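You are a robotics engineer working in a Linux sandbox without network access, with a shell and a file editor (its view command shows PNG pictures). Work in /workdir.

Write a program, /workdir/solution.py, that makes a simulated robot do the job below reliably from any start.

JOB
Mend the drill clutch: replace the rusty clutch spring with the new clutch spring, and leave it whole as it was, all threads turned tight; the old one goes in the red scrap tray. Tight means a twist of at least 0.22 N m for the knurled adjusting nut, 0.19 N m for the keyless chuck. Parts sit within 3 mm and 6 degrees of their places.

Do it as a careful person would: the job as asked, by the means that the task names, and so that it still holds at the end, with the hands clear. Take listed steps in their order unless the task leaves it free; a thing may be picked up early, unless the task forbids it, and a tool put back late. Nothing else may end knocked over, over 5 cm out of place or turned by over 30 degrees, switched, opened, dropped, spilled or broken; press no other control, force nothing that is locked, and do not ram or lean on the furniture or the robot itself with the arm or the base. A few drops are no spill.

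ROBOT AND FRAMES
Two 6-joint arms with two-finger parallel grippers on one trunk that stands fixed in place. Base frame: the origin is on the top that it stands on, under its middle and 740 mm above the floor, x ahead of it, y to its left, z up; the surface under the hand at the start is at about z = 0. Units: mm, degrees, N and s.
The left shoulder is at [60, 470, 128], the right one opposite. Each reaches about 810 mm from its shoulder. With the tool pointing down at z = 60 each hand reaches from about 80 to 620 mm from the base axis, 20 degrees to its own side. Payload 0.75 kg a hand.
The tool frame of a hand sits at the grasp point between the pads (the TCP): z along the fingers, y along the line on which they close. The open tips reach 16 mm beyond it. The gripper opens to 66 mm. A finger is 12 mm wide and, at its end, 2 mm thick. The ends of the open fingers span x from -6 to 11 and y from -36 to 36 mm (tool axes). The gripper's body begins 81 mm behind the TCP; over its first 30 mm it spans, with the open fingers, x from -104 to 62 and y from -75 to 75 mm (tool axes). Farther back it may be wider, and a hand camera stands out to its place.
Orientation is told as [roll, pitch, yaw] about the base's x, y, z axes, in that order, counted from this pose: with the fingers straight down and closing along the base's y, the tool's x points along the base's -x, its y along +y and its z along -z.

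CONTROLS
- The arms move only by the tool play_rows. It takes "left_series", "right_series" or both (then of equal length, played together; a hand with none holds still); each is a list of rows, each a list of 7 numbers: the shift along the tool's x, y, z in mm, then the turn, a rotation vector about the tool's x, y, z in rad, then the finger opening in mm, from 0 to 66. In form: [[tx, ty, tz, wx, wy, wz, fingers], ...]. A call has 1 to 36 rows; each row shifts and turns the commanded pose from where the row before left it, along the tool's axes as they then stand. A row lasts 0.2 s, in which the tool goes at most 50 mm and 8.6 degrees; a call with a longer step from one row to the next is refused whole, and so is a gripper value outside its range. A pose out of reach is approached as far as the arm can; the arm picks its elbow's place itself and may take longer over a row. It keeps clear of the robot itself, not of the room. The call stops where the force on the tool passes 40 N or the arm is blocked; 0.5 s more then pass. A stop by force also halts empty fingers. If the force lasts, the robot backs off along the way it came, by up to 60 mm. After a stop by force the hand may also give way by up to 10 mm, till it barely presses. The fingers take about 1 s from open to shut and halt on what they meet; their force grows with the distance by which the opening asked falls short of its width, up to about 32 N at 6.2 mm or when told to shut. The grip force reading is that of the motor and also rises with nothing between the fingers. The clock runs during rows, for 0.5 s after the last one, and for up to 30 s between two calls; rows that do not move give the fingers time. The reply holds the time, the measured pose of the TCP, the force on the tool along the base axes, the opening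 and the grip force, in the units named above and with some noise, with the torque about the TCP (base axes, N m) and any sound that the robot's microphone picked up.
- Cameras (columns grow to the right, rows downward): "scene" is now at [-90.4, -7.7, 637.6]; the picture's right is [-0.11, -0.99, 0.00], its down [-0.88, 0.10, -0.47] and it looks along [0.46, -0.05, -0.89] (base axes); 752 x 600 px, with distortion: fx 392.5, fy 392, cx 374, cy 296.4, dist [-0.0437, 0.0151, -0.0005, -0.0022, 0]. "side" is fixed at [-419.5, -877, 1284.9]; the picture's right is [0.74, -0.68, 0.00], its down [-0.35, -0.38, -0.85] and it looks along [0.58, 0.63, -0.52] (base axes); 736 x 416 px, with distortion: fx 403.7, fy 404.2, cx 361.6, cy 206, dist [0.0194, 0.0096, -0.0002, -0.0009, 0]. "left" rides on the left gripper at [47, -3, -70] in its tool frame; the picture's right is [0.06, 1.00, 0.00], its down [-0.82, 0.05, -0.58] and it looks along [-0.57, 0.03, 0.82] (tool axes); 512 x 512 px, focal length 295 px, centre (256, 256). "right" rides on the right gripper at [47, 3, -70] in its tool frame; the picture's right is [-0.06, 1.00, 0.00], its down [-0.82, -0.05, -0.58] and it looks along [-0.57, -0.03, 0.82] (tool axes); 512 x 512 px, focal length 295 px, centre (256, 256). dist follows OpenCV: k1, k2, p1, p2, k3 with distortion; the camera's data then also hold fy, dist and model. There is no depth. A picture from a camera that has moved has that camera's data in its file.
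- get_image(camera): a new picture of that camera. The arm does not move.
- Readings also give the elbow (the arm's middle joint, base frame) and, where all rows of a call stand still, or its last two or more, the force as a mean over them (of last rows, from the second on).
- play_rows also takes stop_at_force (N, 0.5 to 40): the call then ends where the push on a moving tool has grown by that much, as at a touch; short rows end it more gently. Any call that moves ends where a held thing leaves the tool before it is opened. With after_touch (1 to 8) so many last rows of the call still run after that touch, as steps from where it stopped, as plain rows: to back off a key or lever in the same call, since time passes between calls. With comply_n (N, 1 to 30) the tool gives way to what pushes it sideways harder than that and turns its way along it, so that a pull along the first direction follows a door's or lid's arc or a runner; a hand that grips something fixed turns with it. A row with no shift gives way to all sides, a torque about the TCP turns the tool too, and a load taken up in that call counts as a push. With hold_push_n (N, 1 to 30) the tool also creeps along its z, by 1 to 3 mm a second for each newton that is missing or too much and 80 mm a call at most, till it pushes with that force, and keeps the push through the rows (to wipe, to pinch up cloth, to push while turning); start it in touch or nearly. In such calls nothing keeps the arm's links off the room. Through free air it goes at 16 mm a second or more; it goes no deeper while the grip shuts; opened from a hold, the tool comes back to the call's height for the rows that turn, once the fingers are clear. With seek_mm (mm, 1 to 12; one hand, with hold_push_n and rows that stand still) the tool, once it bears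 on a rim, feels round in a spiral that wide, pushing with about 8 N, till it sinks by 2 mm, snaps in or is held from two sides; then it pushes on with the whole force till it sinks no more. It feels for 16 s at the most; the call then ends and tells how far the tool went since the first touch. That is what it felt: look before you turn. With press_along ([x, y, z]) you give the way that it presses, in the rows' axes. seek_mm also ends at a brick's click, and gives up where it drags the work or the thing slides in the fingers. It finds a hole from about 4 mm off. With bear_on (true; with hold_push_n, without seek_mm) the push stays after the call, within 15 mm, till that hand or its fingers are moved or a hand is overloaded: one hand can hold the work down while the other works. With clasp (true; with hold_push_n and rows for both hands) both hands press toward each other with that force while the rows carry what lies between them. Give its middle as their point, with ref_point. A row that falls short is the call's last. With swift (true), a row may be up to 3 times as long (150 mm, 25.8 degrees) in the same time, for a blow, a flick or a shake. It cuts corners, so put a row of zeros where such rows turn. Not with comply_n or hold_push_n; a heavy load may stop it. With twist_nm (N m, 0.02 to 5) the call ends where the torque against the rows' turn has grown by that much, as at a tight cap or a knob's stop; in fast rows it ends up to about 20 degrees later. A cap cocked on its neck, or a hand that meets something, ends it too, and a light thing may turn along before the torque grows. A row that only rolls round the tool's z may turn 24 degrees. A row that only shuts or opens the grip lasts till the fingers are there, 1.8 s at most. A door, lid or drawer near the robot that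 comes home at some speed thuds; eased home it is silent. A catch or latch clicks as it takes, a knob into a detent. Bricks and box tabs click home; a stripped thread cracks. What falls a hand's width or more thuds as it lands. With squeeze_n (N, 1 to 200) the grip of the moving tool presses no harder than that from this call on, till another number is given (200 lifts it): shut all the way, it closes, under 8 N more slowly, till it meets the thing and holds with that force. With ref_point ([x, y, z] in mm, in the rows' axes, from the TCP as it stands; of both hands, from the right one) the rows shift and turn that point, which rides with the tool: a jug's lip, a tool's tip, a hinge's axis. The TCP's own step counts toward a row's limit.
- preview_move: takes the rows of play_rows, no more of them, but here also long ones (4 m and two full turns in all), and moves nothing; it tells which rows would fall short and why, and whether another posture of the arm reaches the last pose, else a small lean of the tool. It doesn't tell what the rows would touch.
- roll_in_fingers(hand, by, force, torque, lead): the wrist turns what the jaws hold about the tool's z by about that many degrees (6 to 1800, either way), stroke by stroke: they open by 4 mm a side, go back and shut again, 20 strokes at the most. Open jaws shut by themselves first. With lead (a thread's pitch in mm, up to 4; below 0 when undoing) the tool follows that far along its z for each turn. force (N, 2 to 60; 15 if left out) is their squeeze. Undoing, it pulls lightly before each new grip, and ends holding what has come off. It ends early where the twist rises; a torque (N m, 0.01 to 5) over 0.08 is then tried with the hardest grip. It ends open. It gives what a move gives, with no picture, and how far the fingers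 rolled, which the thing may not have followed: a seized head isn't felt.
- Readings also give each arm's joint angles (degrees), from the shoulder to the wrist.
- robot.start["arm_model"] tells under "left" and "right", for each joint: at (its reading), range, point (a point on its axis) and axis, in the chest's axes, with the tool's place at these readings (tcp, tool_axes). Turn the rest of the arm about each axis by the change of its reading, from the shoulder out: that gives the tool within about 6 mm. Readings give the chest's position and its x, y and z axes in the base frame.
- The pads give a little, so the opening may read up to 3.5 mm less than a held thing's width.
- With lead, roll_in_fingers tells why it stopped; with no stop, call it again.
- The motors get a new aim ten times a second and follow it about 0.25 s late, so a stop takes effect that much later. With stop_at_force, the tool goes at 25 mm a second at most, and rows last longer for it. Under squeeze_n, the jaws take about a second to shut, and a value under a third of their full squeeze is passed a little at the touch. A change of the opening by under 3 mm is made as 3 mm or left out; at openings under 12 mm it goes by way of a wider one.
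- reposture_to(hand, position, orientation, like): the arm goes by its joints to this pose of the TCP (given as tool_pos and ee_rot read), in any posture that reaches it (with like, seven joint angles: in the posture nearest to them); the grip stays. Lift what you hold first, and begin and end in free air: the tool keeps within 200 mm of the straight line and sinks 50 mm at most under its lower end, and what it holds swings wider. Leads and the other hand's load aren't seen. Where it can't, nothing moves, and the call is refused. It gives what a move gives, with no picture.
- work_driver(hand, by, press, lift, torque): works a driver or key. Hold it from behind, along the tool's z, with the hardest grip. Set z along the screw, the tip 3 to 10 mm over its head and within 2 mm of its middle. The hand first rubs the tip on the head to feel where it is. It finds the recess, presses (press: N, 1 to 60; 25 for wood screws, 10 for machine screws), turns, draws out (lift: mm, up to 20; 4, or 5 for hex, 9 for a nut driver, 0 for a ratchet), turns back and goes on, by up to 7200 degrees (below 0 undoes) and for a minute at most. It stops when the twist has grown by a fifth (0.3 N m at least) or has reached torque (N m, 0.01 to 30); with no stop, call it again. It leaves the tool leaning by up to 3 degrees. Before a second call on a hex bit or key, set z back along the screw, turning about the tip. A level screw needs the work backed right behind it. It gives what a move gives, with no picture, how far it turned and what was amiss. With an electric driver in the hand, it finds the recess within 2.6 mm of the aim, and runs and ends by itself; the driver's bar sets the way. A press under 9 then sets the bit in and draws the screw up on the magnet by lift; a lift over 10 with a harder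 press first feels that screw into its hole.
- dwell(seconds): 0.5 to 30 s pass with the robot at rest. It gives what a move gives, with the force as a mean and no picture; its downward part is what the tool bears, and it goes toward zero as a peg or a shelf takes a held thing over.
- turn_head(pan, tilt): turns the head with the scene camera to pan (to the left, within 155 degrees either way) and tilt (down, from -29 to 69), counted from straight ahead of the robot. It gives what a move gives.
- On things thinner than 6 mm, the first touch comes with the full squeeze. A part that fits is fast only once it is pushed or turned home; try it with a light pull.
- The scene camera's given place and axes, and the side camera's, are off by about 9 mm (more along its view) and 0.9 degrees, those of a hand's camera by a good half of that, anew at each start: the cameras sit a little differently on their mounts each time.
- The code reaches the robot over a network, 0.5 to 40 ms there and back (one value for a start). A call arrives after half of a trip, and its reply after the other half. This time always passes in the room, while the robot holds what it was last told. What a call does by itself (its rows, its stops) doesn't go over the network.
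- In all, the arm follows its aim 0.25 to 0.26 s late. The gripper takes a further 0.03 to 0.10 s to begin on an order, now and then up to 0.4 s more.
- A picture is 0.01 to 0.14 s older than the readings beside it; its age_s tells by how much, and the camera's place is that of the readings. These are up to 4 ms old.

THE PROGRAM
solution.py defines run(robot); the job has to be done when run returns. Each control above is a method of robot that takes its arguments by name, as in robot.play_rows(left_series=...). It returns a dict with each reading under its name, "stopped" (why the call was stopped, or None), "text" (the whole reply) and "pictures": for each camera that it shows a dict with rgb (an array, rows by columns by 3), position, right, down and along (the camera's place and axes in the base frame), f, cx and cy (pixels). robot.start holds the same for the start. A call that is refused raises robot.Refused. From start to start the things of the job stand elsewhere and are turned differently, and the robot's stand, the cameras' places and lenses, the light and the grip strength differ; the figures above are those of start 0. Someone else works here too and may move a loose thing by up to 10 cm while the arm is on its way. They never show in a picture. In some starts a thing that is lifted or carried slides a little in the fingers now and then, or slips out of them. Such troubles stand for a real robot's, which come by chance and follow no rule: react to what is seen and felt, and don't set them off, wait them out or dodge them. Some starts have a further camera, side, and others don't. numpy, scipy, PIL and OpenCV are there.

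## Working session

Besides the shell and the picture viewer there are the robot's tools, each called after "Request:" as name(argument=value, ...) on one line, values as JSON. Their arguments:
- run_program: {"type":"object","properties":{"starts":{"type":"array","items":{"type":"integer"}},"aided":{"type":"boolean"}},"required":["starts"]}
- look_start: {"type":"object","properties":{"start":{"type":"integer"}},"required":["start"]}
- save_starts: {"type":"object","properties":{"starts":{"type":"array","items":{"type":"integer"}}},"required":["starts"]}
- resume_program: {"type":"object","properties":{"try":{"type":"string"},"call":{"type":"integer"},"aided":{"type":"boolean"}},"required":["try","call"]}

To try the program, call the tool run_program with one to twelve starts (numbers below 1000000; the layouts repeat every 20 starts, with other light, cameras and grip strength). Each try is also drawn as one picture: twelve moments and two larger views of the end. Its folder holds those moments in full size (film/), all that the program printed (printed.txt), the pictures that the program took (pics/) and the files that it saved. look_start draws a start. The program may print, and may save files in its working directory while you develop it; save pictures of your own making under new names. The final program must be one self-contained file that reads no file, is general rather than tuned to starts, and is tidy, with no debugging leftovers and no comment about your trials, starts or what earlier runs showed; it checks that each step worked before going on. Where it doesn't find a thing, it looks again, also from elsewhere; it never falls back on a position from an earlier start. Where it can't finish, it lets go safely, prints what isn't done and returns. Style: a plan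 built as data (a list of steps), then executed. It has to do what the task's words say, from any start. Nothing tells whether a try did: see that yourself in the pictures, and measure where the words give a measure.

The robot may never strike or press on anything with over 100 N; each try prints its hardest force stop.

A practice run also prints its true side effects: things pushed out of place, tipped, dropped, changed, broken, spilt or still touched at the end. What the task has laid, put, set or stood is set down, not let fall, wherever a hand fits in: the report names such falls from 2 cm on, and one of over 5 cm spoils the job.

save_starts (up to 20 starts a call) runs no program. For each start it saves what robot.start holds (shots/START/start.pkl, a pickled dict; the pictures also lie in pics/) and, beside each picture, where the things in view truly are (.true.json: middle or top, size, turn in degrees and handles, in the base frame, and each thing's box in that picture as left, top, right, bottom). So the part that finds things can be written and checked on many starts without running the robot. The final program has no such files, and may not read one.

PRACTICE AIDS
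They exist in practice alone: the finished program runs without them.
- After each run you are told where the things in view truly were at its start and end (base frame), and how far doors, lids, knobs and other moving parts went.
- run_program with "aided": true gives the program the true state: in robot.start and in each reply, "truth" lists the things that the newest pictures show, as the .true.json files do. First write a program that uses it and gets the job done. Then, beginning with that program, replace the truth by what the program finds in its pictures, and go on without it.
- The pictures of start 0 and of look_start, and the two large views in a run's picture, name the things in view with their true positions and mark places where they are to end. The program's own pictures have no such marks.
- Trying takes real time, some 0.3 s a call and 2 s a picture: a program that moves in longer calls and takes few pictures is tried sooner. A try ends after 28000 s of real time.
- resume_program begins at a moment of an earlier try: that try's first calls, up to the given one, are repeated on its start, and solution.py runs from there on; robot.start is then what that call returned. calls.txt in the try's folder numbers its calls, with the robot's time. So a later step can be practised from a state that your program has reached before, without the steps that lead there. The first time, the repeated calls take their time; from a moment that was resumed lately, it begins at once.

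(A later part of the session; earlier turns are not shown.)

```bash
cd /workdir; python3 -c "
import cv2,numpy as np,json,pickle
ims=[]
for i in range(20):
    im=cv2.imread(f'shots/{i}/pics/000_scene.png')
    j=json.load(open(f'shots/{i}/pics/000_scene.json'))
    s=pickle.load(open(f'shots/{i}/start.pkl','rb'))
    print(i,im.shape,j['position'],j['f'],s.get('head pan, tilt'),list(s['pictures']),s['left_tool_pos'],s['right_tool_pos'],s['right_ee_rot'],s.get('chest position'), s['arm_model']['left']['point'][1])
    im=cv2.resize(im,(500,400),interpolation=cv2.INTER_AREA)
    cv2.putText(im,str(i),(5,25),0,1,(0,255,255),2)
    ims.append(im)
for k in range(2):
    sub=ims[k*10:(k+1)*10]+[np.zeros_like(ims[0])]*2
    cv2.imwrite(f'pics/all{k}.png',np.vstack([np.hstack(sub[r*4:r*4+4]) for r in range(3)]))
s=pickle.load(open(f'shots/6/start.pkl','rb'))
print(s['text']); print(s['arm_model'])
for c,p in s['pictures'].items(): print(c,{a:(b if a!='rgb' else b.shape) for a,b in p.items()})
"
```

```text
0 (600, 752, 3) [-90.4, -7.7, 637.6] 392.5 [-6.3, 62.3] ['scene', 'right', 'left', 'side'] [300.8, 470.4, 324.5] [300.5, -469.6, 325.0] [0.0, 0.7, 0.3] [0.0, 0.1, 128.1] [60.0, 470.0, 0.0]
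1 (600, 752, 3) [-90.2, -31.8, 644.3] 340.0 [-24.5, 57.1] ['scene', 'right', 'left', 'side'] [300.9, 470.1, 324.7] [259.3, -241.5, 388.1] [-0.4, 0.4, 0.0] [0.0, -0.2, 128.0] [60.0, 470.0, 0.0]
2 (600, 752, 3) [-91.0, -4.2, 636.9] 370.9 [-3.5, 62.9] ['scene', 'right', 'left', 'side'] [271.4, 318.3, 388.3] [300.8, -470.3, 325.0] [-0.1, 0.7, -0.1] [0.0, 0.1, 127.9] [60.0, 470.0, 0.0]
3 (600, 752, 3) [-84.5, -16.4, 644.7] 406.9 [-12.3, 56.7] ['scene', 'right', 'left', 'side'] [300.4, 469.4, 325.4] [287.4, -206.5, 387.2] [-0.5, 0.4, 0.1] [0.0, 0.1, 128.0] [60.0, 470.0, 0.0]
4 (600, 752, 3) [-88.8, 6.5, 639.0] 343.6 [5.2, 61.2] ['scene', 'right', 'left', 'side'] [300.8, 469.9, 325.2] [300.9, -469.8, 325.1] [0.1, 0.6, 0.1] [0.1, -0.0, 128.0] [60.0, 470.0, 0.0]
5 (600, 752, 3) [-99.5, 1.5, 630.2] 300.2 [1.4, 68.8] ['scene', 'right', 'left', 'side'] [248.9, 337.1, 388.8] [300.4, -470.1, 325.3] [-0.1, 0.7, 0.2] [0.1, -0.1, 128.0] [60.0, 470.0, 0.0]
6 (600, 752, 3) [-1809.9, 191.8, 1513.8] 626.7 None ['scene', 'right', 'left', 'side'] [300.8, 470.5, 325.1] [290.9, -301.9, 388.0] [-0.5, 0.5, 0.0] [0.0, 0.0, 127.9] [60.0, 470.0, 0.0]
7 (600, 752, 3) [-878.8, 10.8, 1464.3] 481.8 None ['scene', 'right', 'left', 'side'] [285.2, 209.9, 388.2] [300.6, -470.3, 325.2] [-0.1, 0.6, 0.2] [0.1, -0.0, 127.9] [60.0, 470.0, 0.0]
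8 (600, 752, 3) [-275.8, -568.6, 1027.9] 445.7 None ['scene', 'right', 'left', 'side'] [300.4, 470.4, 324.8] [288.1, -204.6, 387.2] [-0.3, 0.4, 0.2] [0.2, -0.1, 128.0] [60.0, 470.0, 0.0]
9 (600, 752, 3) [-91.7, -18.0, 638.2] 389.9 [-14.8, 61.8] ['scene', 'right', 'left', 'side'] [300.7, 470.5, 324.4] [290.5, -301.6, 388.2] [-0.5, 0.4, 0.0] [0.0, -0.2, 127.9] [60.0, 470.0, 0.0]
10 (600, 752, 3) [-84.0, 17.9, 645.6] 336.5 [13.3, 56.1] ['scene', 'right', 'left', 'side'] [274.5, 224.2, 388.4] [300.7, -470.3, 325.0] [-0.2, 0.7, 0.1] [0.1, 0.1, 128.0] [60.0, 470.0, 0.0]
11 (600, 752, 3) [-100.4, 10.5, 630.2] 297.8 [9.9, 68.8] ['scene', 'right', 'left', 'side'] [249.8, 335.9, 389.0] [300.4, -470.2, 325.0] [-0.1, 0.7, 0.1] [-0.1, 0.0, 127.9] [60.0, 470.0, 0.0]
12 (600, 752, 3) [-86.7, -16.2, 642.5] 317.6 [-12.5, 58.4] ['scene', 'right', 'left', 'side'] [300.6, 470.1, 324.9] [300.5, -469.9, 324.7] [-0.1, 0.8, -0.1] [0.1, 0.1, 127.9] [60.0, 470.0, 0.0]
13 (600, 752, 3) [-88.8, -14.8, 640.2] 364.3 [-11.8, 60.2] ['scene', 'right', 'left', 'side'] [300.6, 470.7, 325.2] [300.9, -470.3, 324.8] [-0.1, 0.7, -0.1] [0.1, -0.0, 127.9] [60.0, 470.0, 0.0]
14 (600, 752, 3) [-80.8, -15.9, 648.8] 360.6 [-11.4, 53.8] ['scene', 'right', 'left', 'side'] [300.8, 470.5, 325.1] [300.4, -470.3, 325.0] [-0.1, 0.7, -0.1] [0.1, 0.2, 128.1] [60.0, 470.0, 0.0]
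15 (600, 752, 3) [-86.2, -12.6, 642.3] 361.5 [-9.6, 58.6] ['scene', 'right', 'left', 'side'] [300.8, 469.7, 324.9] [300.8, -469.7, 324.9] [-0.1, 0.7, 0.2] [0.0, -0.1, 128.2] [60.0, 470.0, 0.0]
16 (600, 752, 3) [-1099.5, -179.5, 1589.1] 615.6 None ['scene', 'right', 'left', 'side'] [300.4, 469.4, 325.2] [300.5, -469.9, 325.1] [0.1, 0.7, -0.1] [-0.1, -0.0, 128.0] [60.0, 470.0, 0.0]
17 (600, 752, 3) [-224.0, -1555.8, 1472.2] 714.7 None ['scene', 'right', 'left', 'side'] [300.5, 469.7, 325.0] [300.9, -469.7, 325.3] [0.0, 0.6, 0.2] [-0.3, -0.1, 127.8] [60.0, 470.0, 0.0]
18 (600, 752, 3) [-105.9, 27.2, 630.3] 351.6 [26.7, 68.8] ['scene', 'right', 'left', 'side'] [287.2, 304.8, 388.4] [301.0, -470.2, 325.1] [0.1, 0.6, -0.2] [-0.1, -0.2, 128.1] [60.0, 470.0, 0.0]
19 (600, 752, 3) [-96.5, -6.6, 632.6] 389.2 [-6.0, 66.6] ['scene', 'right', 'left', 'side'] [300.8, 470.9, 325.1] [300.7, -470.5, 325.0] [-0.1, 0.6, -0.1] [0.1, 0.1, 128.0] [60.0, 470.0, 0.0]
clock: 0.0
left_tool_pos: [300.8, 470.5, 325.1]
left_ee_rot: [-0.1, 0.6, 0.0]
left_force: [-0.8, 0.5, 0.7]
left_torque: [0.0, 0.04, 0.05]
left_width: 66.0
left_grip_force: 0.0
left_joint angles: [-0.2, -19.1, 0.0, 90.9, 0.1, 108.9, -0.2]
left_elbow: [17.9, 470.1, 431.2]
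right_tool_pos: [290.9, -301.9, 388.0]
right_ee_rot: [-0.5, 0.5, 0.0]
right_force: [-0.3, -0.4, -1.1]
right_torque: [0.01, 0.01, 0.0]
right_width: 66.0
right_grip_force: 0.0
right_joint angles: [36.2, -5.3, 0.0, 64.1, -0.2, 121.9, 36.1]
right_elbow: [84.9, -451.0, 431.9]
chest position: [0.0, 0.0, 127.9]
chest axes: [[1.0, -0.0002, 0.0], [0.0002, 1.0, 0.0], [0.0, 0.0, 1.0]]
{'left': {'at': [-0.17, -19.11, 0.0, 90.87, 0.08, 108.88, -0.21], 'range': [[-175.0, 175.0], [-104.0, 70.0], [0.0, 0.0], [2.0, 178.0], [-175.0, 175.0], [-105.0, 126.0], [-175.0, 175.0]], 'point': [[60.0, 470.0, -48.0], [60.0, 470.0, 0.0], [60.0, 470.0, 0.0], [18.1, 469.9, 303.0], [208.0, 470.4, 365.6], [303.0, 470.7, 396.9], [301.8, 470.6, 292.2]], 'axis': [[0.0, 0.0, -1.0], [-0.003, 1.0, 0.0], [0.0, 0.0, 0.0], [-0.003, 1.0, 0.0], [-0.9497, -0.0028, -0.313], [-0.0025, 1.0, -0.0013], [0.0112, 0.0013, 0.9999]], 'slides': [False, False, False, False, False, False, False], 'tcp': [300.8, 470.5, 197.2], 'tool_axes': [[-0.9999, 0.0003, 0.0104], [0.0003, 1.0, -0.0013], [-0.0104, -0.0013, -0.9999]]}, 'right': {'at': [36.17, -5.29, 0.0, 64.06, -0.15, 121.95, 36.05], 'range': [[-175.0, 175.0], [-104.0, 70.0], [0.0, 0.0], [2.0, 178.0], [-175.0, 175.0], [-105.0, 126.0], [-175.0, 175.0]], 'point': [[60.0, -470.0, -48.0], [60.0, -470.0, 0.0], [60.0, -470.0, 0.0], [85.5, -451.3, 304.2], [223.6, -350.4, 407.9], [292.6, -299.9, 459.8], [291.7, -300.9, 355.1]], 'axis': [[0.0, 0.0, 1.0], [-0.5902, 0.8072, 0.0], [0.0, 0.0, 0.0], [-0.5902, 0.8072, 0.0], [0.6903, 0.5047, 0.5185], [-0.5891, 0.8081, -0.0023], [-0.0088, -0.0092, -0.9999]], 'slides': [False, False, False, False, False, False, False], 'tcp': [290.9, -301.8, 260.1], 'tool_axes': [[-1.0, 0.0002, 0.008], [0.0001, 1.0, -0.0092], [-0.008, -0.0092, -0.9999]]}}
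scene {'position': array([-1809.9,   191.8,  1513.8]), 'right': array([ 0.2415, -0.9704,  0.    ]), 'down': array([-0.4377, -0.1089, -0.8925]), 'along': array([ 0.8661,  0.2155, -0.4511]), 'f': 626.7, 'cx': 374.0, 'cy': 296.4, 'fy': 625.9, 'dist': array([-0.0437,  0.0151, -0.0005, -0.0022,  0.    ]), 'model': 'radial', 'age_s': 0.089, 'rgb': (600, 752, 3)}
right {'position': array([ 244.4, -298.5,  458.4]), 'right': array([ 0.0593,  0.9981, -0.0097]), 'down': array([ 0.8216, -0.0432,  0.5683]), 'along': array([ 0.5669, -0.0416, -0.8227]), 'f': 294.7, 'cx': 256.0, 'cy': 256.0, 'age_s': 0.044, 'rgb': (512, 512, 3)}
left {'position': array([254.9, 466.2, 396.3]), 'right': array([-6.030e-02,  9.981e-01, -9.000e-04]), 'down': array([0.823 , 0.0503, 0.5658]), 'along': array([ 0.5648,  0.0334, -0.8245]), 'f': 294.7, 'cx': 256.0, 'cy': 256.0, 'age_s': 0.022, 'rgb': (512, 512, 3)}
side {'position': array([-1176.9,   528.4,  1296.4]), 'right': array([ 0.0803, -0.9968,  0.    ]), 'down': array([-0.5217, -0.042 , -0.8521]), 'along': array([ 0.8494,  0.0684, -0.5234]), 'f': 400.5, 'cx': 361.6, 'cy': 206.0, 'fy': 401.0, 'dist': array([ 0.0194,  0.0096, -0.0002, -0.0009,  0.    ]), 'model': 'radial', 'age_s': 0.088, 'rgb': (416, 736, 3)}
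```

View /workdir/pics/all0.png

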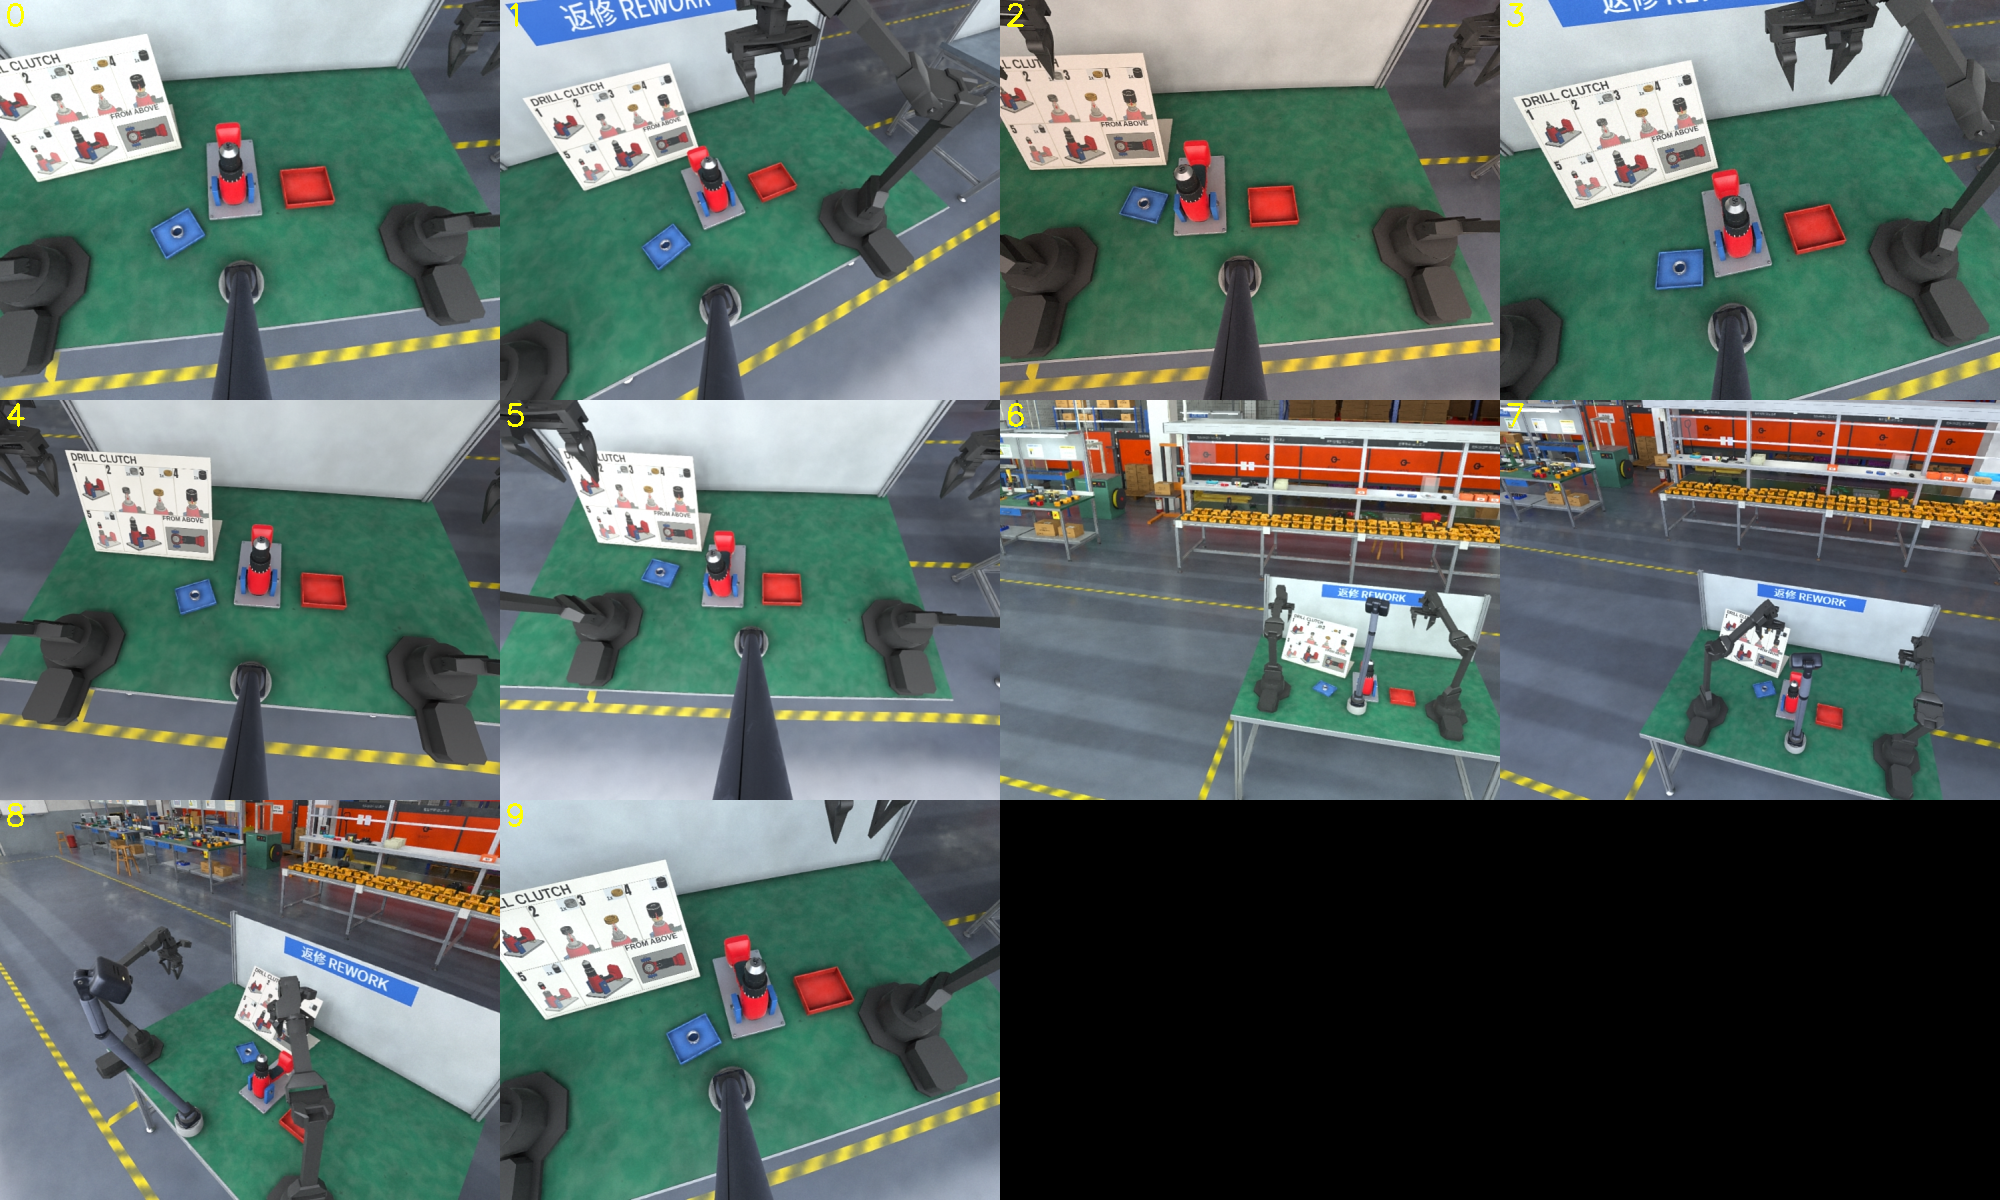

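View /workdir/pics/all1.png

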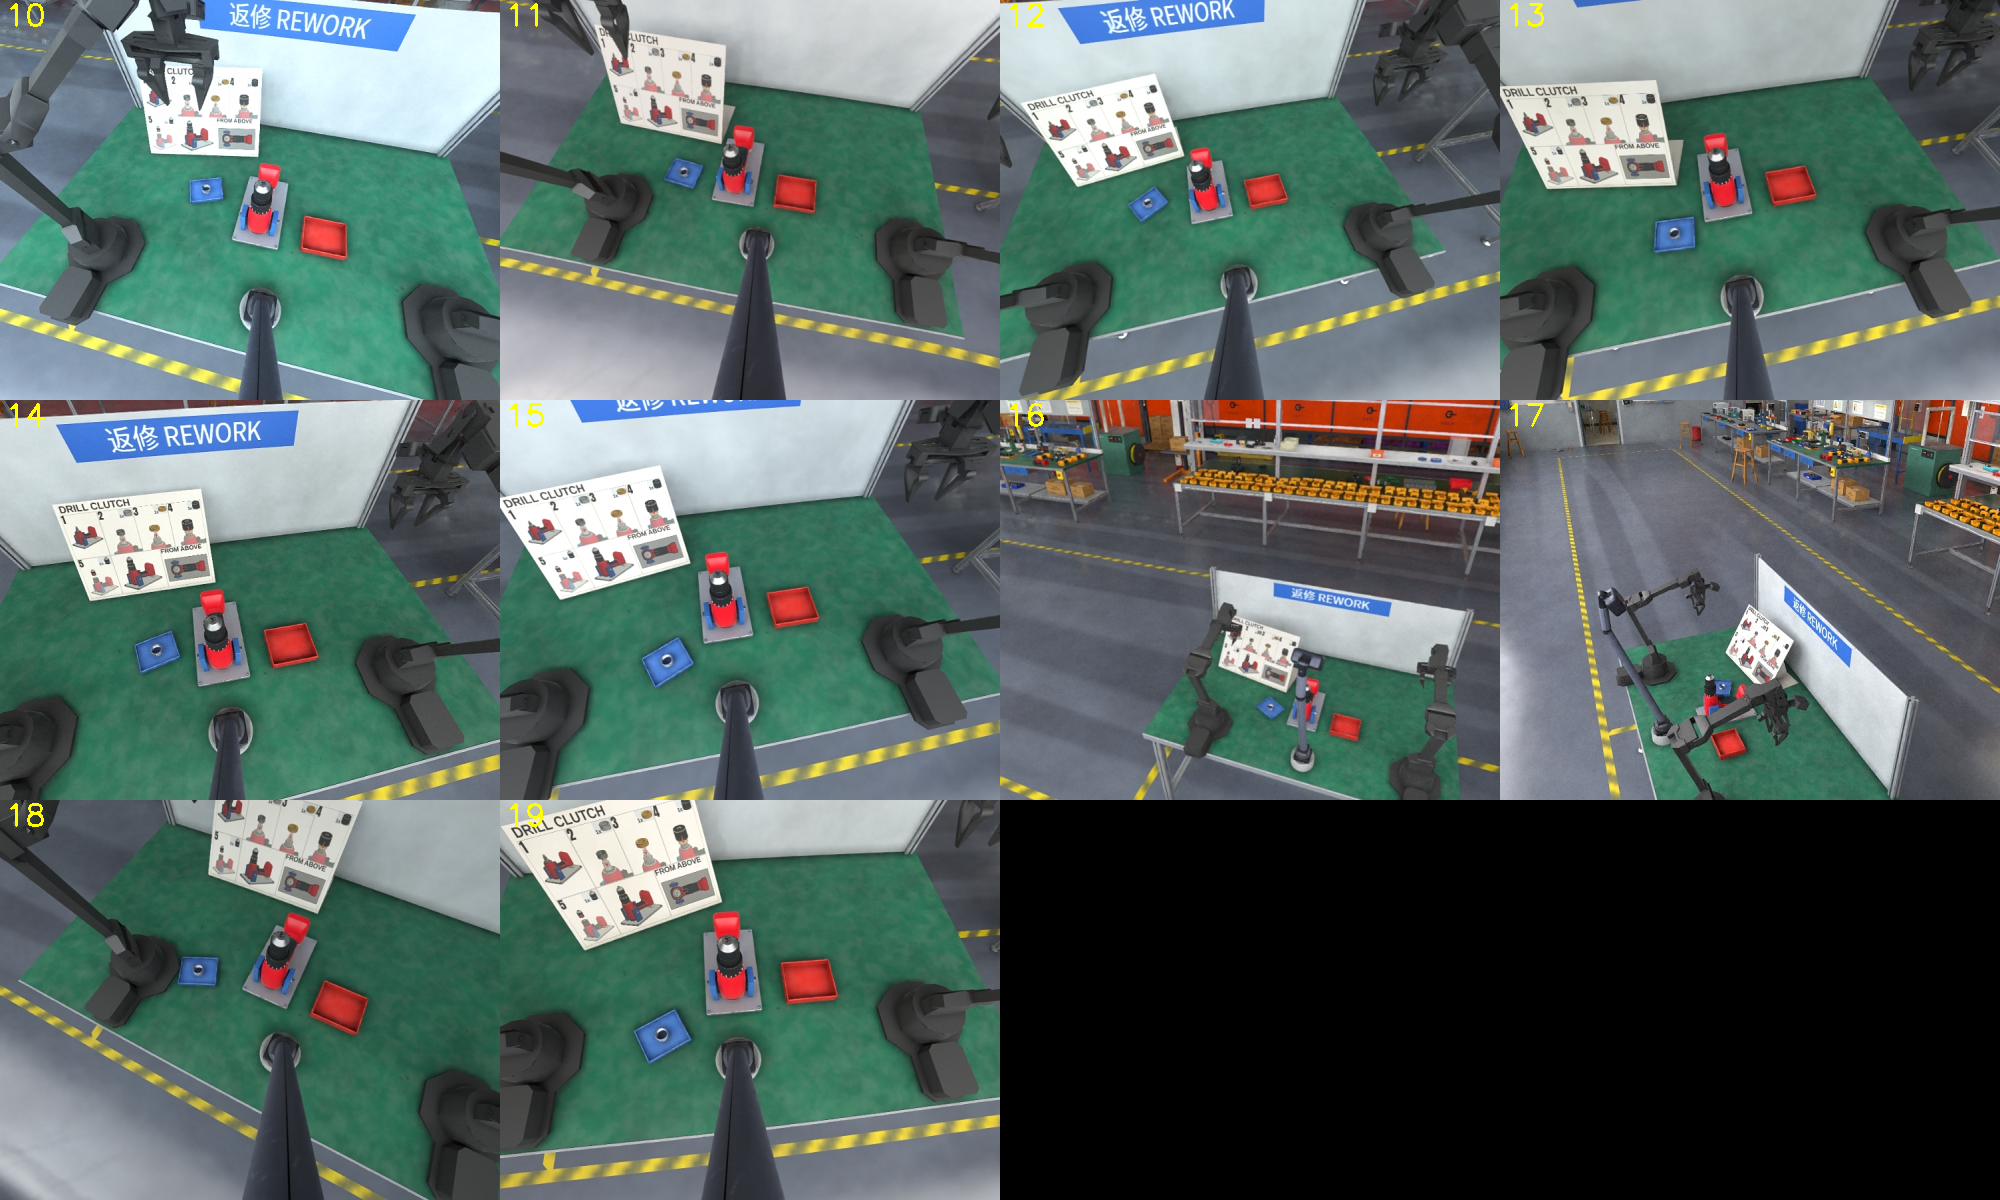

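```bash
mkdir -p /workdir/dev; cd /workdir/dev; cat > base0.py <<'EOF'
import numpy as np, cv2, pickle, time
from scipy.spatial.transform import Rotation as Rot
R0=np.diag([-1.,1,-1])
def rpy2R(rpy): return Rot.from_euler('xyz',rpy,degrees=True).as_matrix()@R0
def R2rpy(R): return Rot.from_matrix(R@R0).as_euler('xyz',degrees=True)
class Dev:
    def __init__(s,robot):
        s.r=robot; s.last=robot.start; s.log=[]; s.n=0
        s.w={h:robot.start[h+'_width'] for h in('left','right')}
    def pose(s,h): return np.array(s.last[h+'_tool_pos'],float), rpy2R(s.last[h+'_ee_rot'])
    def call(s,name,**k):
        try: o=getattr(s.r,name)(**k)
        except s.r.Refused as e:
            print('REFUSED',name,e); return None
        if 'left_tool_pos' in o: s.last=o
        s.n+=1
        s.log.append((name,k,{a:b for a,b in o.items()}))
        return o
    def show(s,h,tag=''):
        o=s.last
        print(s.n,tag,'t',o['clock'],h,'p',o[h+'_tool_pos'],'r',o[h+'_ee_rot'],'F',o[h+'_force'],'T',o[h+'_torque'],'w',o[h+'_width'],o[h+'_grip_force'],'q',o[h+'_joint angles'],'stop',o['stopped'],list(o.get('pictures',{})))
    def rows(s,h,p,R,w=None,step=30,dstep=6,p0=None,R0_=None):
        if p0 is None: p0,R0_=s.pose(h)
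        if w is not None: s.w[h]=w
        rv=Rot.from_matrix(R0_.T@R).as_rotvec()
        n=int(max(1,np.ceil(np.linalg.norm(p-p0)/step),np.ceil(np.degrees(np.linalg.norm(rv))/dstep)))
        out=[]
        for i in range(n):
            Ri=R0_@Rot.from_rotvec(rv*i/n).as_matrix()
            out.append([*map(float,Ri.T@(p-p0)/n),*map(float,rv/n),float(s.w[h])])
        return out
    def go(s,h,p,rpy,w=None,step=30,dstep=6,tag='',**k):
        R=rpy2R(rpy) if np.ndim(rpy)==1 else rpy
        rows=s.rows(h,np.array(p,float),R,w,step,dstep)
        for i in range(0,len(rows),36):
            o=s.call('play_rows',**{h+'_series':rows[i:i+36]},**k)
        s.show(h,tag+' go %s %s'%(np.round(p,1),np.round(R2rpy(R),1)))
        return o
    def pic(s,c):
        o=s.call('get_image',camera=c); return o['pictures'][c]
    def save(s):
        pickle.dump(s.log,open('log.pkl','wb'))
EOF
cat base0.py > ../solution.py; cat >> ../solution.py <<'EOF'
def run(robot):
    d=Dev(robot)
    print([a for a in dir(robot) if not a.startswith('_')])
    t=time.time()
    o=d.go('left',[290,400,300],[0,-20,10]); print(o['text'], list(o), time.time()-t)
    for i in range(3):
        d.call('play_rows',left_series=[[0,0,0,0,0,0,66]]); d.show('left','zero')
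    t=time.time()
    o=d.call('get_image',camera='left'); print(o['text'],list(o),time.time()-t)
    d.go('left',[330,400,220],[0,-30,10]); d.pic('left')
    d.go('left',[350,290,220],[0,-30,10]); d.pic('left')
    d.go('left',[330,290,150],[0,-30,10]); d.pic('left')
    d.go('left',[220,200,200],[0,-30,-80]); d.pic('left')
    d.go('left',[215,90,200],[-40,0,0] if 0 else rpy2R([0,-45,-80])); d.pic('left')
    d.go('left',[215,70,140],rpy2R([0,-45,-80])); d.pic('left')
    d.go('left',[215,70,280],rpy2R([0,-20,-80])); d.pic('left')
    d.go('left',[230,0,280],rpy2R([0,-10,-70])); d.pic('left')
    d.go('left',[230,0,265],rpy2R([0,0,-70])); d.pic('left')
    for i in range(3):
        d.go('left',[230,0,265],rpy2R([0,0,-70]))
    d.pic('left'); d.pic('scene')
    print(d.last.get('truth'))
    d.save()
EOF
```

```text
(no output)
```

Request:
run_program(starts=[0], aided=true)

```text
start 0: the program ran to its end; ended at 19 s after 28 calls; force stops 0; side effects: none; picture: runs/002_start0/film.png
truly, at the start (base frame, mm): clutch spring middle [145.0, 151.0, 12.0], turned -62.0 degrees; clutch collar middle [230.0, 0.0, 154.0], turned -90.0 degrees; keyless chuck middle [230.0, 0.0, 206.0], turned -90.0 degrees; red scrap tray top [240.0, -200.0, 4.0], turned -90.0 degrees; leaflet middle [473.0, 371.0, 133.0], turned -79.0 degrees; scrap tray middle [240.0, -200.0, 13.0], turned -90.0 degrees
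truly, at the end (base frame, mm): clutch spring middle [145.0, 151.0, 12.0], turned -62.0 degrees; clutch collar middle [230.0, 0.0, 154.0], turned -90.0 degrees; keyless chuck middle [230.0, 0.0, 206.0], turned -90.0 degrees; red scrap tray top [240.0, -200.0, 4.0], turned -90.0 degrees; spares tray middle [145.0, 151.0, 6.0], turned -62.0 degrees; scrap tray middle [240.0, -200.0, 13.0], turned -90.0 degrees
9] w 66.0 0.1 q [50.6, -24.7, 0.0, 125.7, 17.5, 54.5, -37.0] stop None []
14  go [215  90 200] [ -0. -45. -80.] t 12.3 left p [216.6, 92.1, 197.6] r [0.0, -44.3, -79.8] F [-2.2, 6.7, -1.5] T [0.2, 0.06, -0.09] w 66.0 0.0 q [61.3, -13.3, 0.0, 121.3, 24.9, 31.7, -35.1] stop None []
16  go [215  70 140] [ -0. -45. -80.] t 13.5 left p [216.9, 65.5, 148.7] r [0.6, -46.1, -80.7] F [1.4, -1.5, 3.5] T [0.16, 0.08, -0.14] w 66.0 0.0 q [63.4, -5.4, 0.0, 124.3, 36.8, 19.9, -47.3] stop None []
18  go [215  70 280] [  0. -20. -80.] t 15.0 left p [215.0, 70.8, 274.0] r [-0.1, -19.6, -79.7] F [-3.0, 7.9, -4.6] T [-0.12, 0.01, 0.01] w 66.0 0.0 q [66.7, 1.0, 0.0, 82.2, 4.5, 77.7, -13.2] stop None []
20  go [230   0 280] [  0. -10. -70.] t 16.2 left p [230.6, -0.6, 282.0] r [0.0, -9.9, -70.3] F [-4.0, 13.0, -8.6] T [-0.19, 0.04, -0.04] w 66.0 0.1 q [70.1, 26.3, 0.0, 42.5, 0.0, 101.4, -0.3] stop None []
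22  go [230   0 265] [  0.   0. -70.] t 17.1 left p [230.4, -1.8, 265.6] r [0.0, -0.1, -69.7] F [-4.1, 12.7, -6.9] T [-0.25, -0.1, 0.0] w 66.0 0.1 q [70.1, 40.6, 0.0, 19.8, 0.0, 119.5, 0.4] stop None []
24  go [230   0 265] [  0.   0. -70.] t 17.9 left p [230.7, -2.7, 257.0] r [0.0, 1.0, -69.7] F [4.7, -14.6, 6.7] T [0.25, 0.12, 0.01] w 66.0 0.0 q [70.2, 40.8, 0.0, 21.3, 0.0, 119.0, 0.4] stop None []
25  go [230   0 265] [  0.   0. -70.] t 18.6 left p [229.7, -1.1, 260.7] r [-0.1, 0.6, -70.1] F [3.1, -8.6, -0.2] T [-0.16, -0.12, 0.04] w 66.0 0.0 q [70.1, 39.7, 0.0, 22.5, 0.1, 118.4, 0.1] stop None []
26  go [230   0 265] [  0.   0. -70.] t 19.3 left p [229.6, 0.7, 266.2] r [0.0, -0.1, -70.0] F [6.8, -18.9, 7.8] T [0.2, 0.14, -0.06] w 66.0 0.1 q [70.1, 38.6, 0.0, 23.5, 0.0, 117.9, 0.1] stop None []
[{'name': 'clutch spring', 'centre': [145.0, 151.0, 12.0], 'size': [32.0, 32.0, 16.0], 'yaw': -62.0, 'tilt': 0, 'foot_top_z': [4.0, 20.0]}, {'name': 'clutch collar', 'centre': [230.0, 0.0, 154.0], 'size': [53.0, 53.0, 39.0], 'yaw': -90.0, 'tilt': 0, 'foot_top_z': [134.0, 173.0]}, {'name': 'keyless chuck', 'centre': [230.0, 0.0, 206.0], 'size': [42.0, 42.0, 63.0], 'yaw': -90.0, 'tilt': 0, 'foot_top_z': [174.0, 237.0]}, {'name': 'red scrap tray', 'top': [240.0, -200.0, 4.0], 'size': [122.0, 102.0], 'yaw': -90.0}, {'name': 'spares tray', 'centre': [145.0, 151.0, 6.0], 'size': [110.0, 90.0, 12.0], 'yaw': -62.0, 'tilt': 0, 'foot_top_z': [0.0, 12.0]}, {'name': 'scrap tray', 'centre': [240.0, -200.0, 13.0], 'size': [130.0, 110.0, 25.0], 'yaw': -90.0, 'tilt': 0, 'foot_top_z': [0.0, 25.0]}]
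```

```bash
cd /workdir/runs/002_start0; ls . pics film; cat printed.txt | cut -c1-330; cat calls.txt | cut -c1-200 | head
```

```text
.:
calls.txt
film
film.png
log.pkl
pics
printed.txt
solution.py

film:
00_0s.png
01_0s.png
02_6s.png
03_6s.png
04_12s.png
05_12s.png
06_18s.png
07_18s.png
08_19s.png
09_19s.png
10_19s.png
11_19s.png

pics:
000_left.json
000_left.png
000_right.json
000_right.png
000_scene.json
000_scene.png
000_side.json
000_side.png
005_left.json
005_left.png
007_left.json
007_left.png
010_left.json
010_left.png
012_left.json
012_left.png
014_left.json
014_left.png
017_left.json
017_left.png
019_left.json
019_left.png
021_left.json
021_left.png
023_left.json
023_left.png
025_left.json
025_left.png
030_left.json
030_left.png
031_scene.json
031_scene.png
['Refused', 'start']
1  go [290 400 300] [ -0. -20.  10.] t 1.4 left p [290.6, 400.6, 299.2] r [0.4, -19.6, 9.7] F [4.7, -2.8, 6.2] T [0.03, 0.26, 0.04] w 66.0 0.0 q [26.5, -31.7, 0.0, 107.7, -11.8, 88.3, 34.9] stop None []
clock: 1.4
left_tool_pos: [290.6, 400.6, 299.2]
left_ee_rot: [0.4, -19.6, 9.7]
left_force: [4.7, -2.8, 6.2]
left_torque: [0.03, 0.26, 0.04]
left_width: 66.0
left_grip_force: 0.0
left_joint angles: [26.5, -31.7, 0.0, 107.7, -11.8, 88.3, 34.9]
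left_elbow: [-36.0, 518.0, 414.8]
right_tool_pos: [300.5, -469.6, 325.0]
right_ee_rot: [0.0, 0.7, 0.3]
right_force: [-1.5, -0.4, -2.2]
right_torque: [0.02, -0.15, 0.01]
right_width: 66.0
right_grip_force: 0.1
right_joint angles: [0.1, -19.1, 0.0, 90.9, 0.0, 108.9, -0.2]
right_elbow: [17.9, -470.0, 430.9]
left joints allow a turn about the tool's z of: [210.0, -140.0]
chest position: [0.0, 0.1, 128.1]
chest axes: [[1.0, 0.0, 0.0], [0.0, 1.0, 0.0], [0.0, 0.0, 1.0]]
head pan, tilt: [-6.3, 62.3] ['stopped', 'text', 'clock', 'left_tool_pos', 'left_ee_rot', 'left_force', 'left_torque', 'left_width', 'left_grip_force', 'left_joint angles', 'left_elbow', 'right_tool_pos', 'right_ee_rot', 'right_force', 'right_torque', 'right_width', 'right_grip_force', 'right_joint angles', 'right_elbow', "left 
2 zero t 2.1 left p [290.8, 401.1, 299.0] r [0.6, -19.8, 9.7] F [5.1, -2.1, 5.8] T [0.05, 0.31, 0.02] w 66.0 0.1 q [26.5, -31.7, 0.0, 107.8, -12.0, 88.2, 35.0] stop None []
3 zero t 2.8 left p [290.8, 401.1, 298.9] r [0.6, -19.8, 9.7] F [5.0, -1.6, 5.6] T [0.03, 0.31, 0.01] w 66.0 0.1 q [26.5, -31.7, 0.0, 107.8, -12.0, 88.2, 35.0] stop None []
4 zero t 3.6 left p [290.6, 401.2, 298.8] r [0.6, -19.7, 9.7] F [4.8, -1.5, 5.5] T [0.05, 0.28, 0.01] w 66.0 0.0 q [26.5, -31.7, 0.0, 107.8, -12.0, 88.2, 35.0] stop None []
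taken ['stopped', 'text', 'taken', 'truth', 'pictures'] 0.9460937976837158
6  go [330 400 220] [  0. -30.  10.] t 4.7 left p [328.3, 399.0, 225.2] r [-0.7, -30.3, 10.5] F [1.0, -0.8, 4.6] T [0.01, 0.2, 0.01] w 66.0 0.1 q [27.2, -32.3, 0.0, 125.3, -19.5, 63.2, 42.6] stop None []
8  go [350 290 220] [  0. -30.  10.] t 6.1 left p [348.6, 292.7, 215.2] r [0.6, -29.8, 9.6] F [-3.6, 4.8, -5.7] T [-0.26, -0.09, -0.12] w 66.0 0.1 q [45.7, -15.5, 0.0, 114.1, -26.9, 66.5, 63.1] stop None []
10  go [330 290 150] [  0. -30.  10.] t 7.2 left p [334.8, 288.3, 154.0] r [-0.7, -30.7, 10.7] F [0.8, -0.3, 3.8] T [0.15, 0.16, 0.11] w 66.0 0.2 q [48.7, -14.3, 0.0, 125.3, -31.5, 55.9, 74.1] stop None []
12  go [220 200 200] [  0. -30. -80.] t 11.0 left p [217.5, 201.3, 194.2] r [-0.2, -29.3, -80.4] F [-4.3, 3.6, -4.4] T [-0.12, -0.26, 0.09] w 66.0 0.1 q [50.6, -24.7, 0.0, 125.7, 17.5, 54.5, -37.0] stop None []
14  go [215  90 200] [ -0. -45. -80.] t 12.3 left p [216.6, 92.1, 197.6] r [0.0, -44.3, -79.8] F [-2.2, 6.7, -1.5] T [0.2, 0.06, -0.09] w 66.0 0.0 q [61.3, -13.3, 0.0, 121.3, 24.9, 31.7, -35.1] stop None []
16  go [215  70 140] [ -0. -45. -80.] t 13.5 left p [216.9, 65.5, 148.7] r [0.6, -46.1, -80.7] F [1.4, -1.5, 3.5] T [0.16, 0.08, -0.14] w 66.0 0.0 q [63.4, -5.4, 0.0, 124.3, 36.8, 19.9, -47.3] stop None []
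18  go [215  70 280] [  0. -20. -80.] t 15.0 left p [215.0, 70.8, 274.0] r [-0.1, -19.6, -79.7] F [-3.0, 7.9, -4.6] T [-0.12, 0.01, 0.01] w 66.0 0.0 q [66.7, 1.0, 0.0, 82.2, 4.5, 77.7, -13.2] stop None []
20  go [230   0 280] [  0. -10. -70.] t 16.2 left p [230.6, -0.6, 282.0] r [0.0, -9.9, -70.3] F [-4.0, 13.0, -8.6] T [-0.19, 0.04, -0.04] w 66.0 0.1 q [70.1, 26.3, 0.0, 42.5, 0.0, 101.4, -0.3] stop None []
22  go [230   0 265] [  0.   0. -70.] t 17.1 left p [230.4, -1.8, 265.6] r [0.0, -0.1, -69.7] F [-4.1, 12.7, -6.9] T [-0.25, -0.1, 0.0] w 66.0 0.1 q [70.1, 40.6, 0.0, 19.8, 0.0, 119.5, 0.4] stop None []
24  go [230   0 265] [  0.   0. -70.] t 17.9 left p [230.7, -2.7, 257.0] r [0.0, 1.0, -69.7] F [4.7, -14.6, 6.7] T [0.25, 0.12, 0.01] w 66.0 0.0 q [70.2, 40.8, 0.0, 21.3, 0.0, 119.0, 0.4] stop None []
25  go [230   0 265] [  0.   0. -70.] t 18.6 left p [229.7, -1.1, 260.7] r [-0.1, 0.6, -70.1] F [3.1, -8.6, -0.2] T [-0.16, -0.12, 0.04] w 66.0 0.0 q [70.1, 39.7, 0.0, 22.5, 0.1, 118.4, 0.1] stop None []
26  go [230   0 265] [  0.   0. -70.] t 19.3 left p [229.6, 0.7, 266.2] r [0.0, -0.1, -70.0] F [6.8, -18.9, 7.8] T [0.2, 0.14, -0.06] w 66.0 0.1 q [70.1, 38.6, 0.0, 23.5, 0.0, 117.9, 0.1] stop None []
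[{'name': 'clutch spring', 'centre': [145.0, 151.0, 12.0], 'size': [32.0, 32.0, 16.0], 'yaw': -62.0, 'tilt': 0, 'foot_top_z': [4.0, 20.0]}, {'name': 'clutch collar', 'centre': [230.0, 0.0, 154.0], 'size': [53.0, 53.0, 39.0], 'yaw': -90.0, 'tilt': 0, 'foot_top_z': [134.0, 173.0]}, {'name': 'keyless chuck', 'centre': [230.0, 0.0, 
1 1.4 s play_rows
2 2.1 s play_rows
3 2.8 s play_rows
4 3.6 s play_rows
5 3.6 s get_image
6 4.7 s play_rows
7 4.7 s get_image
8 6.1 s play_rows
9 6.1 s get_image
10 7.2 s play_rows
```

View /workdir/runs/002_start0/film.png

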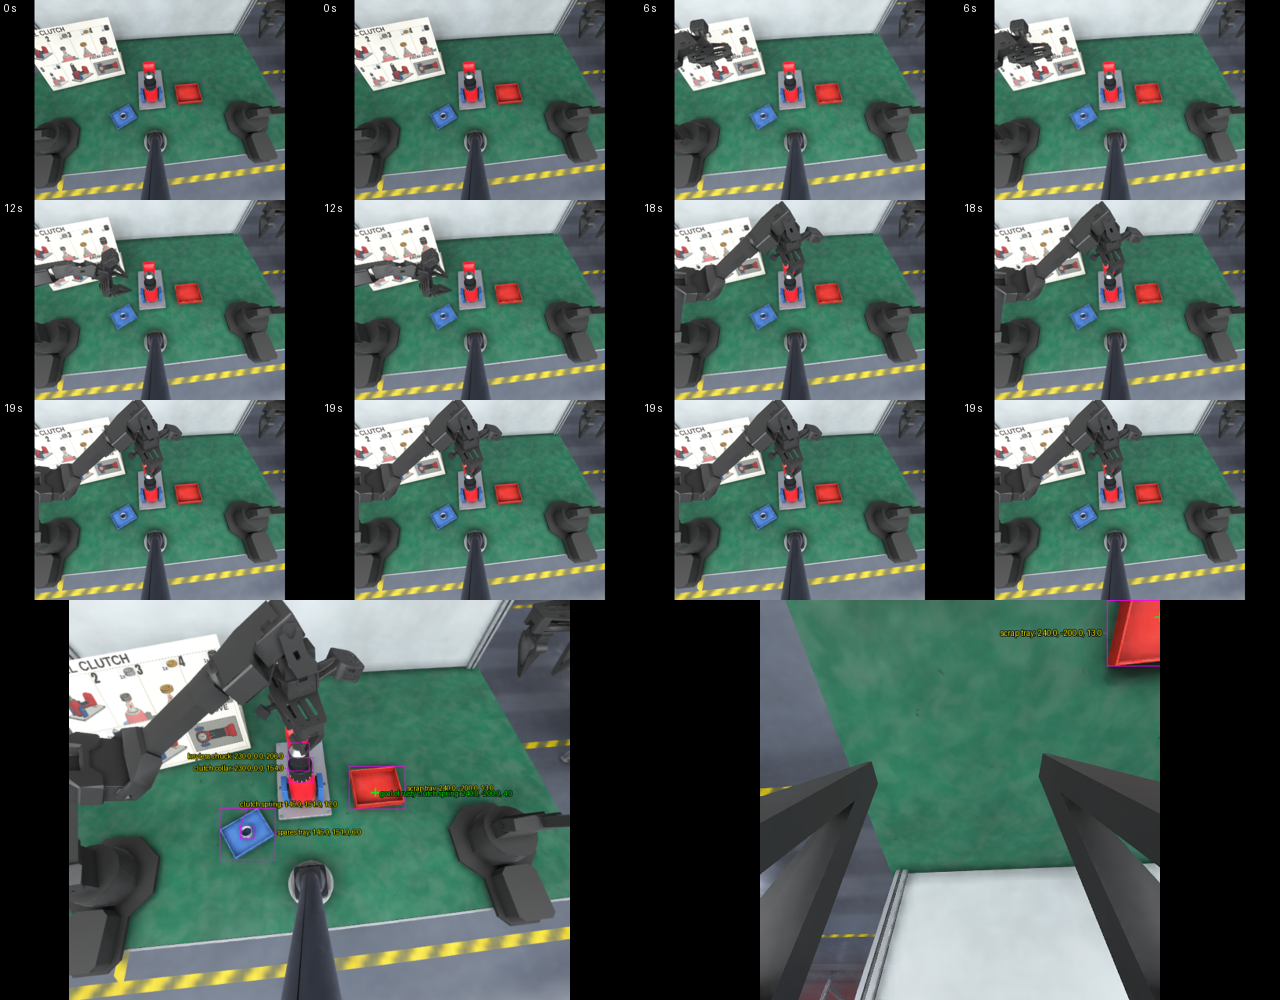

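```bash
cd /workdir; cat > dev/mont.py <<'EOF'
import sys,cv2,numpy as np,glob,os
def mont(files,out,cols=3,size=None,rot=False):
    ims=[]
    for f in files:
        im=cv2.imread(f) if isinstance(f,str) else f
        if rot: im=cv2.rotate(im,cv2.ROTATE_180)
        if size: im=cv2.resize(im,(size,size) if np.isscalar(size) else size,interpolation=cv2.INTER_CUBIC if (size if np.isscalar(size) else size[0])>im.shape[1] else cv2.INTER_AREA)
        im=np.ascontiguousarray(im)
        if isinstance(f,str): cv2.putText(im,os.path.basename(f)[:-4],(5,18),0,.6,(0,255,255),2)
        ims.append(im)
    h=max(i.shape[0] for i in ims); w=max(i.shape[1] for i in ims)
    ims=[np.pad(i,((0,h-i.shape[0]),(0,w-i.shape[1]),(0,0))) for i in ims]
    while len(ims)%cols: ims.append(np.zeros_like(ims[0]))
    cv2.imwrite(out,np.vstack([np.hstack(ims[r:r+cols]) for r in range(0,len(ims),cols)]))
if __name__=='__main__':
    out,cols,size,rot=sys.argv[1],int(sys.argv[2]),int(sys.argv[3]),int(sys.argv[4])
    mont(sys.argv[5:],out,cols,size or None,rot)
EOF
P=runs/002_start0/pics; python3 dev/mont.py pics/a.png 2 800 1 $P/007_left.png $P/010_left.png $P/012_left.png $P/014_left.png;  python3 dev/mont.py pics/b.png 3 640 1 $P/017_left.png $P/019_left.png $P/021_left.png $P/023_left.png $P/025_left.png $P/030_left.png
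```

```text
(no output)
```

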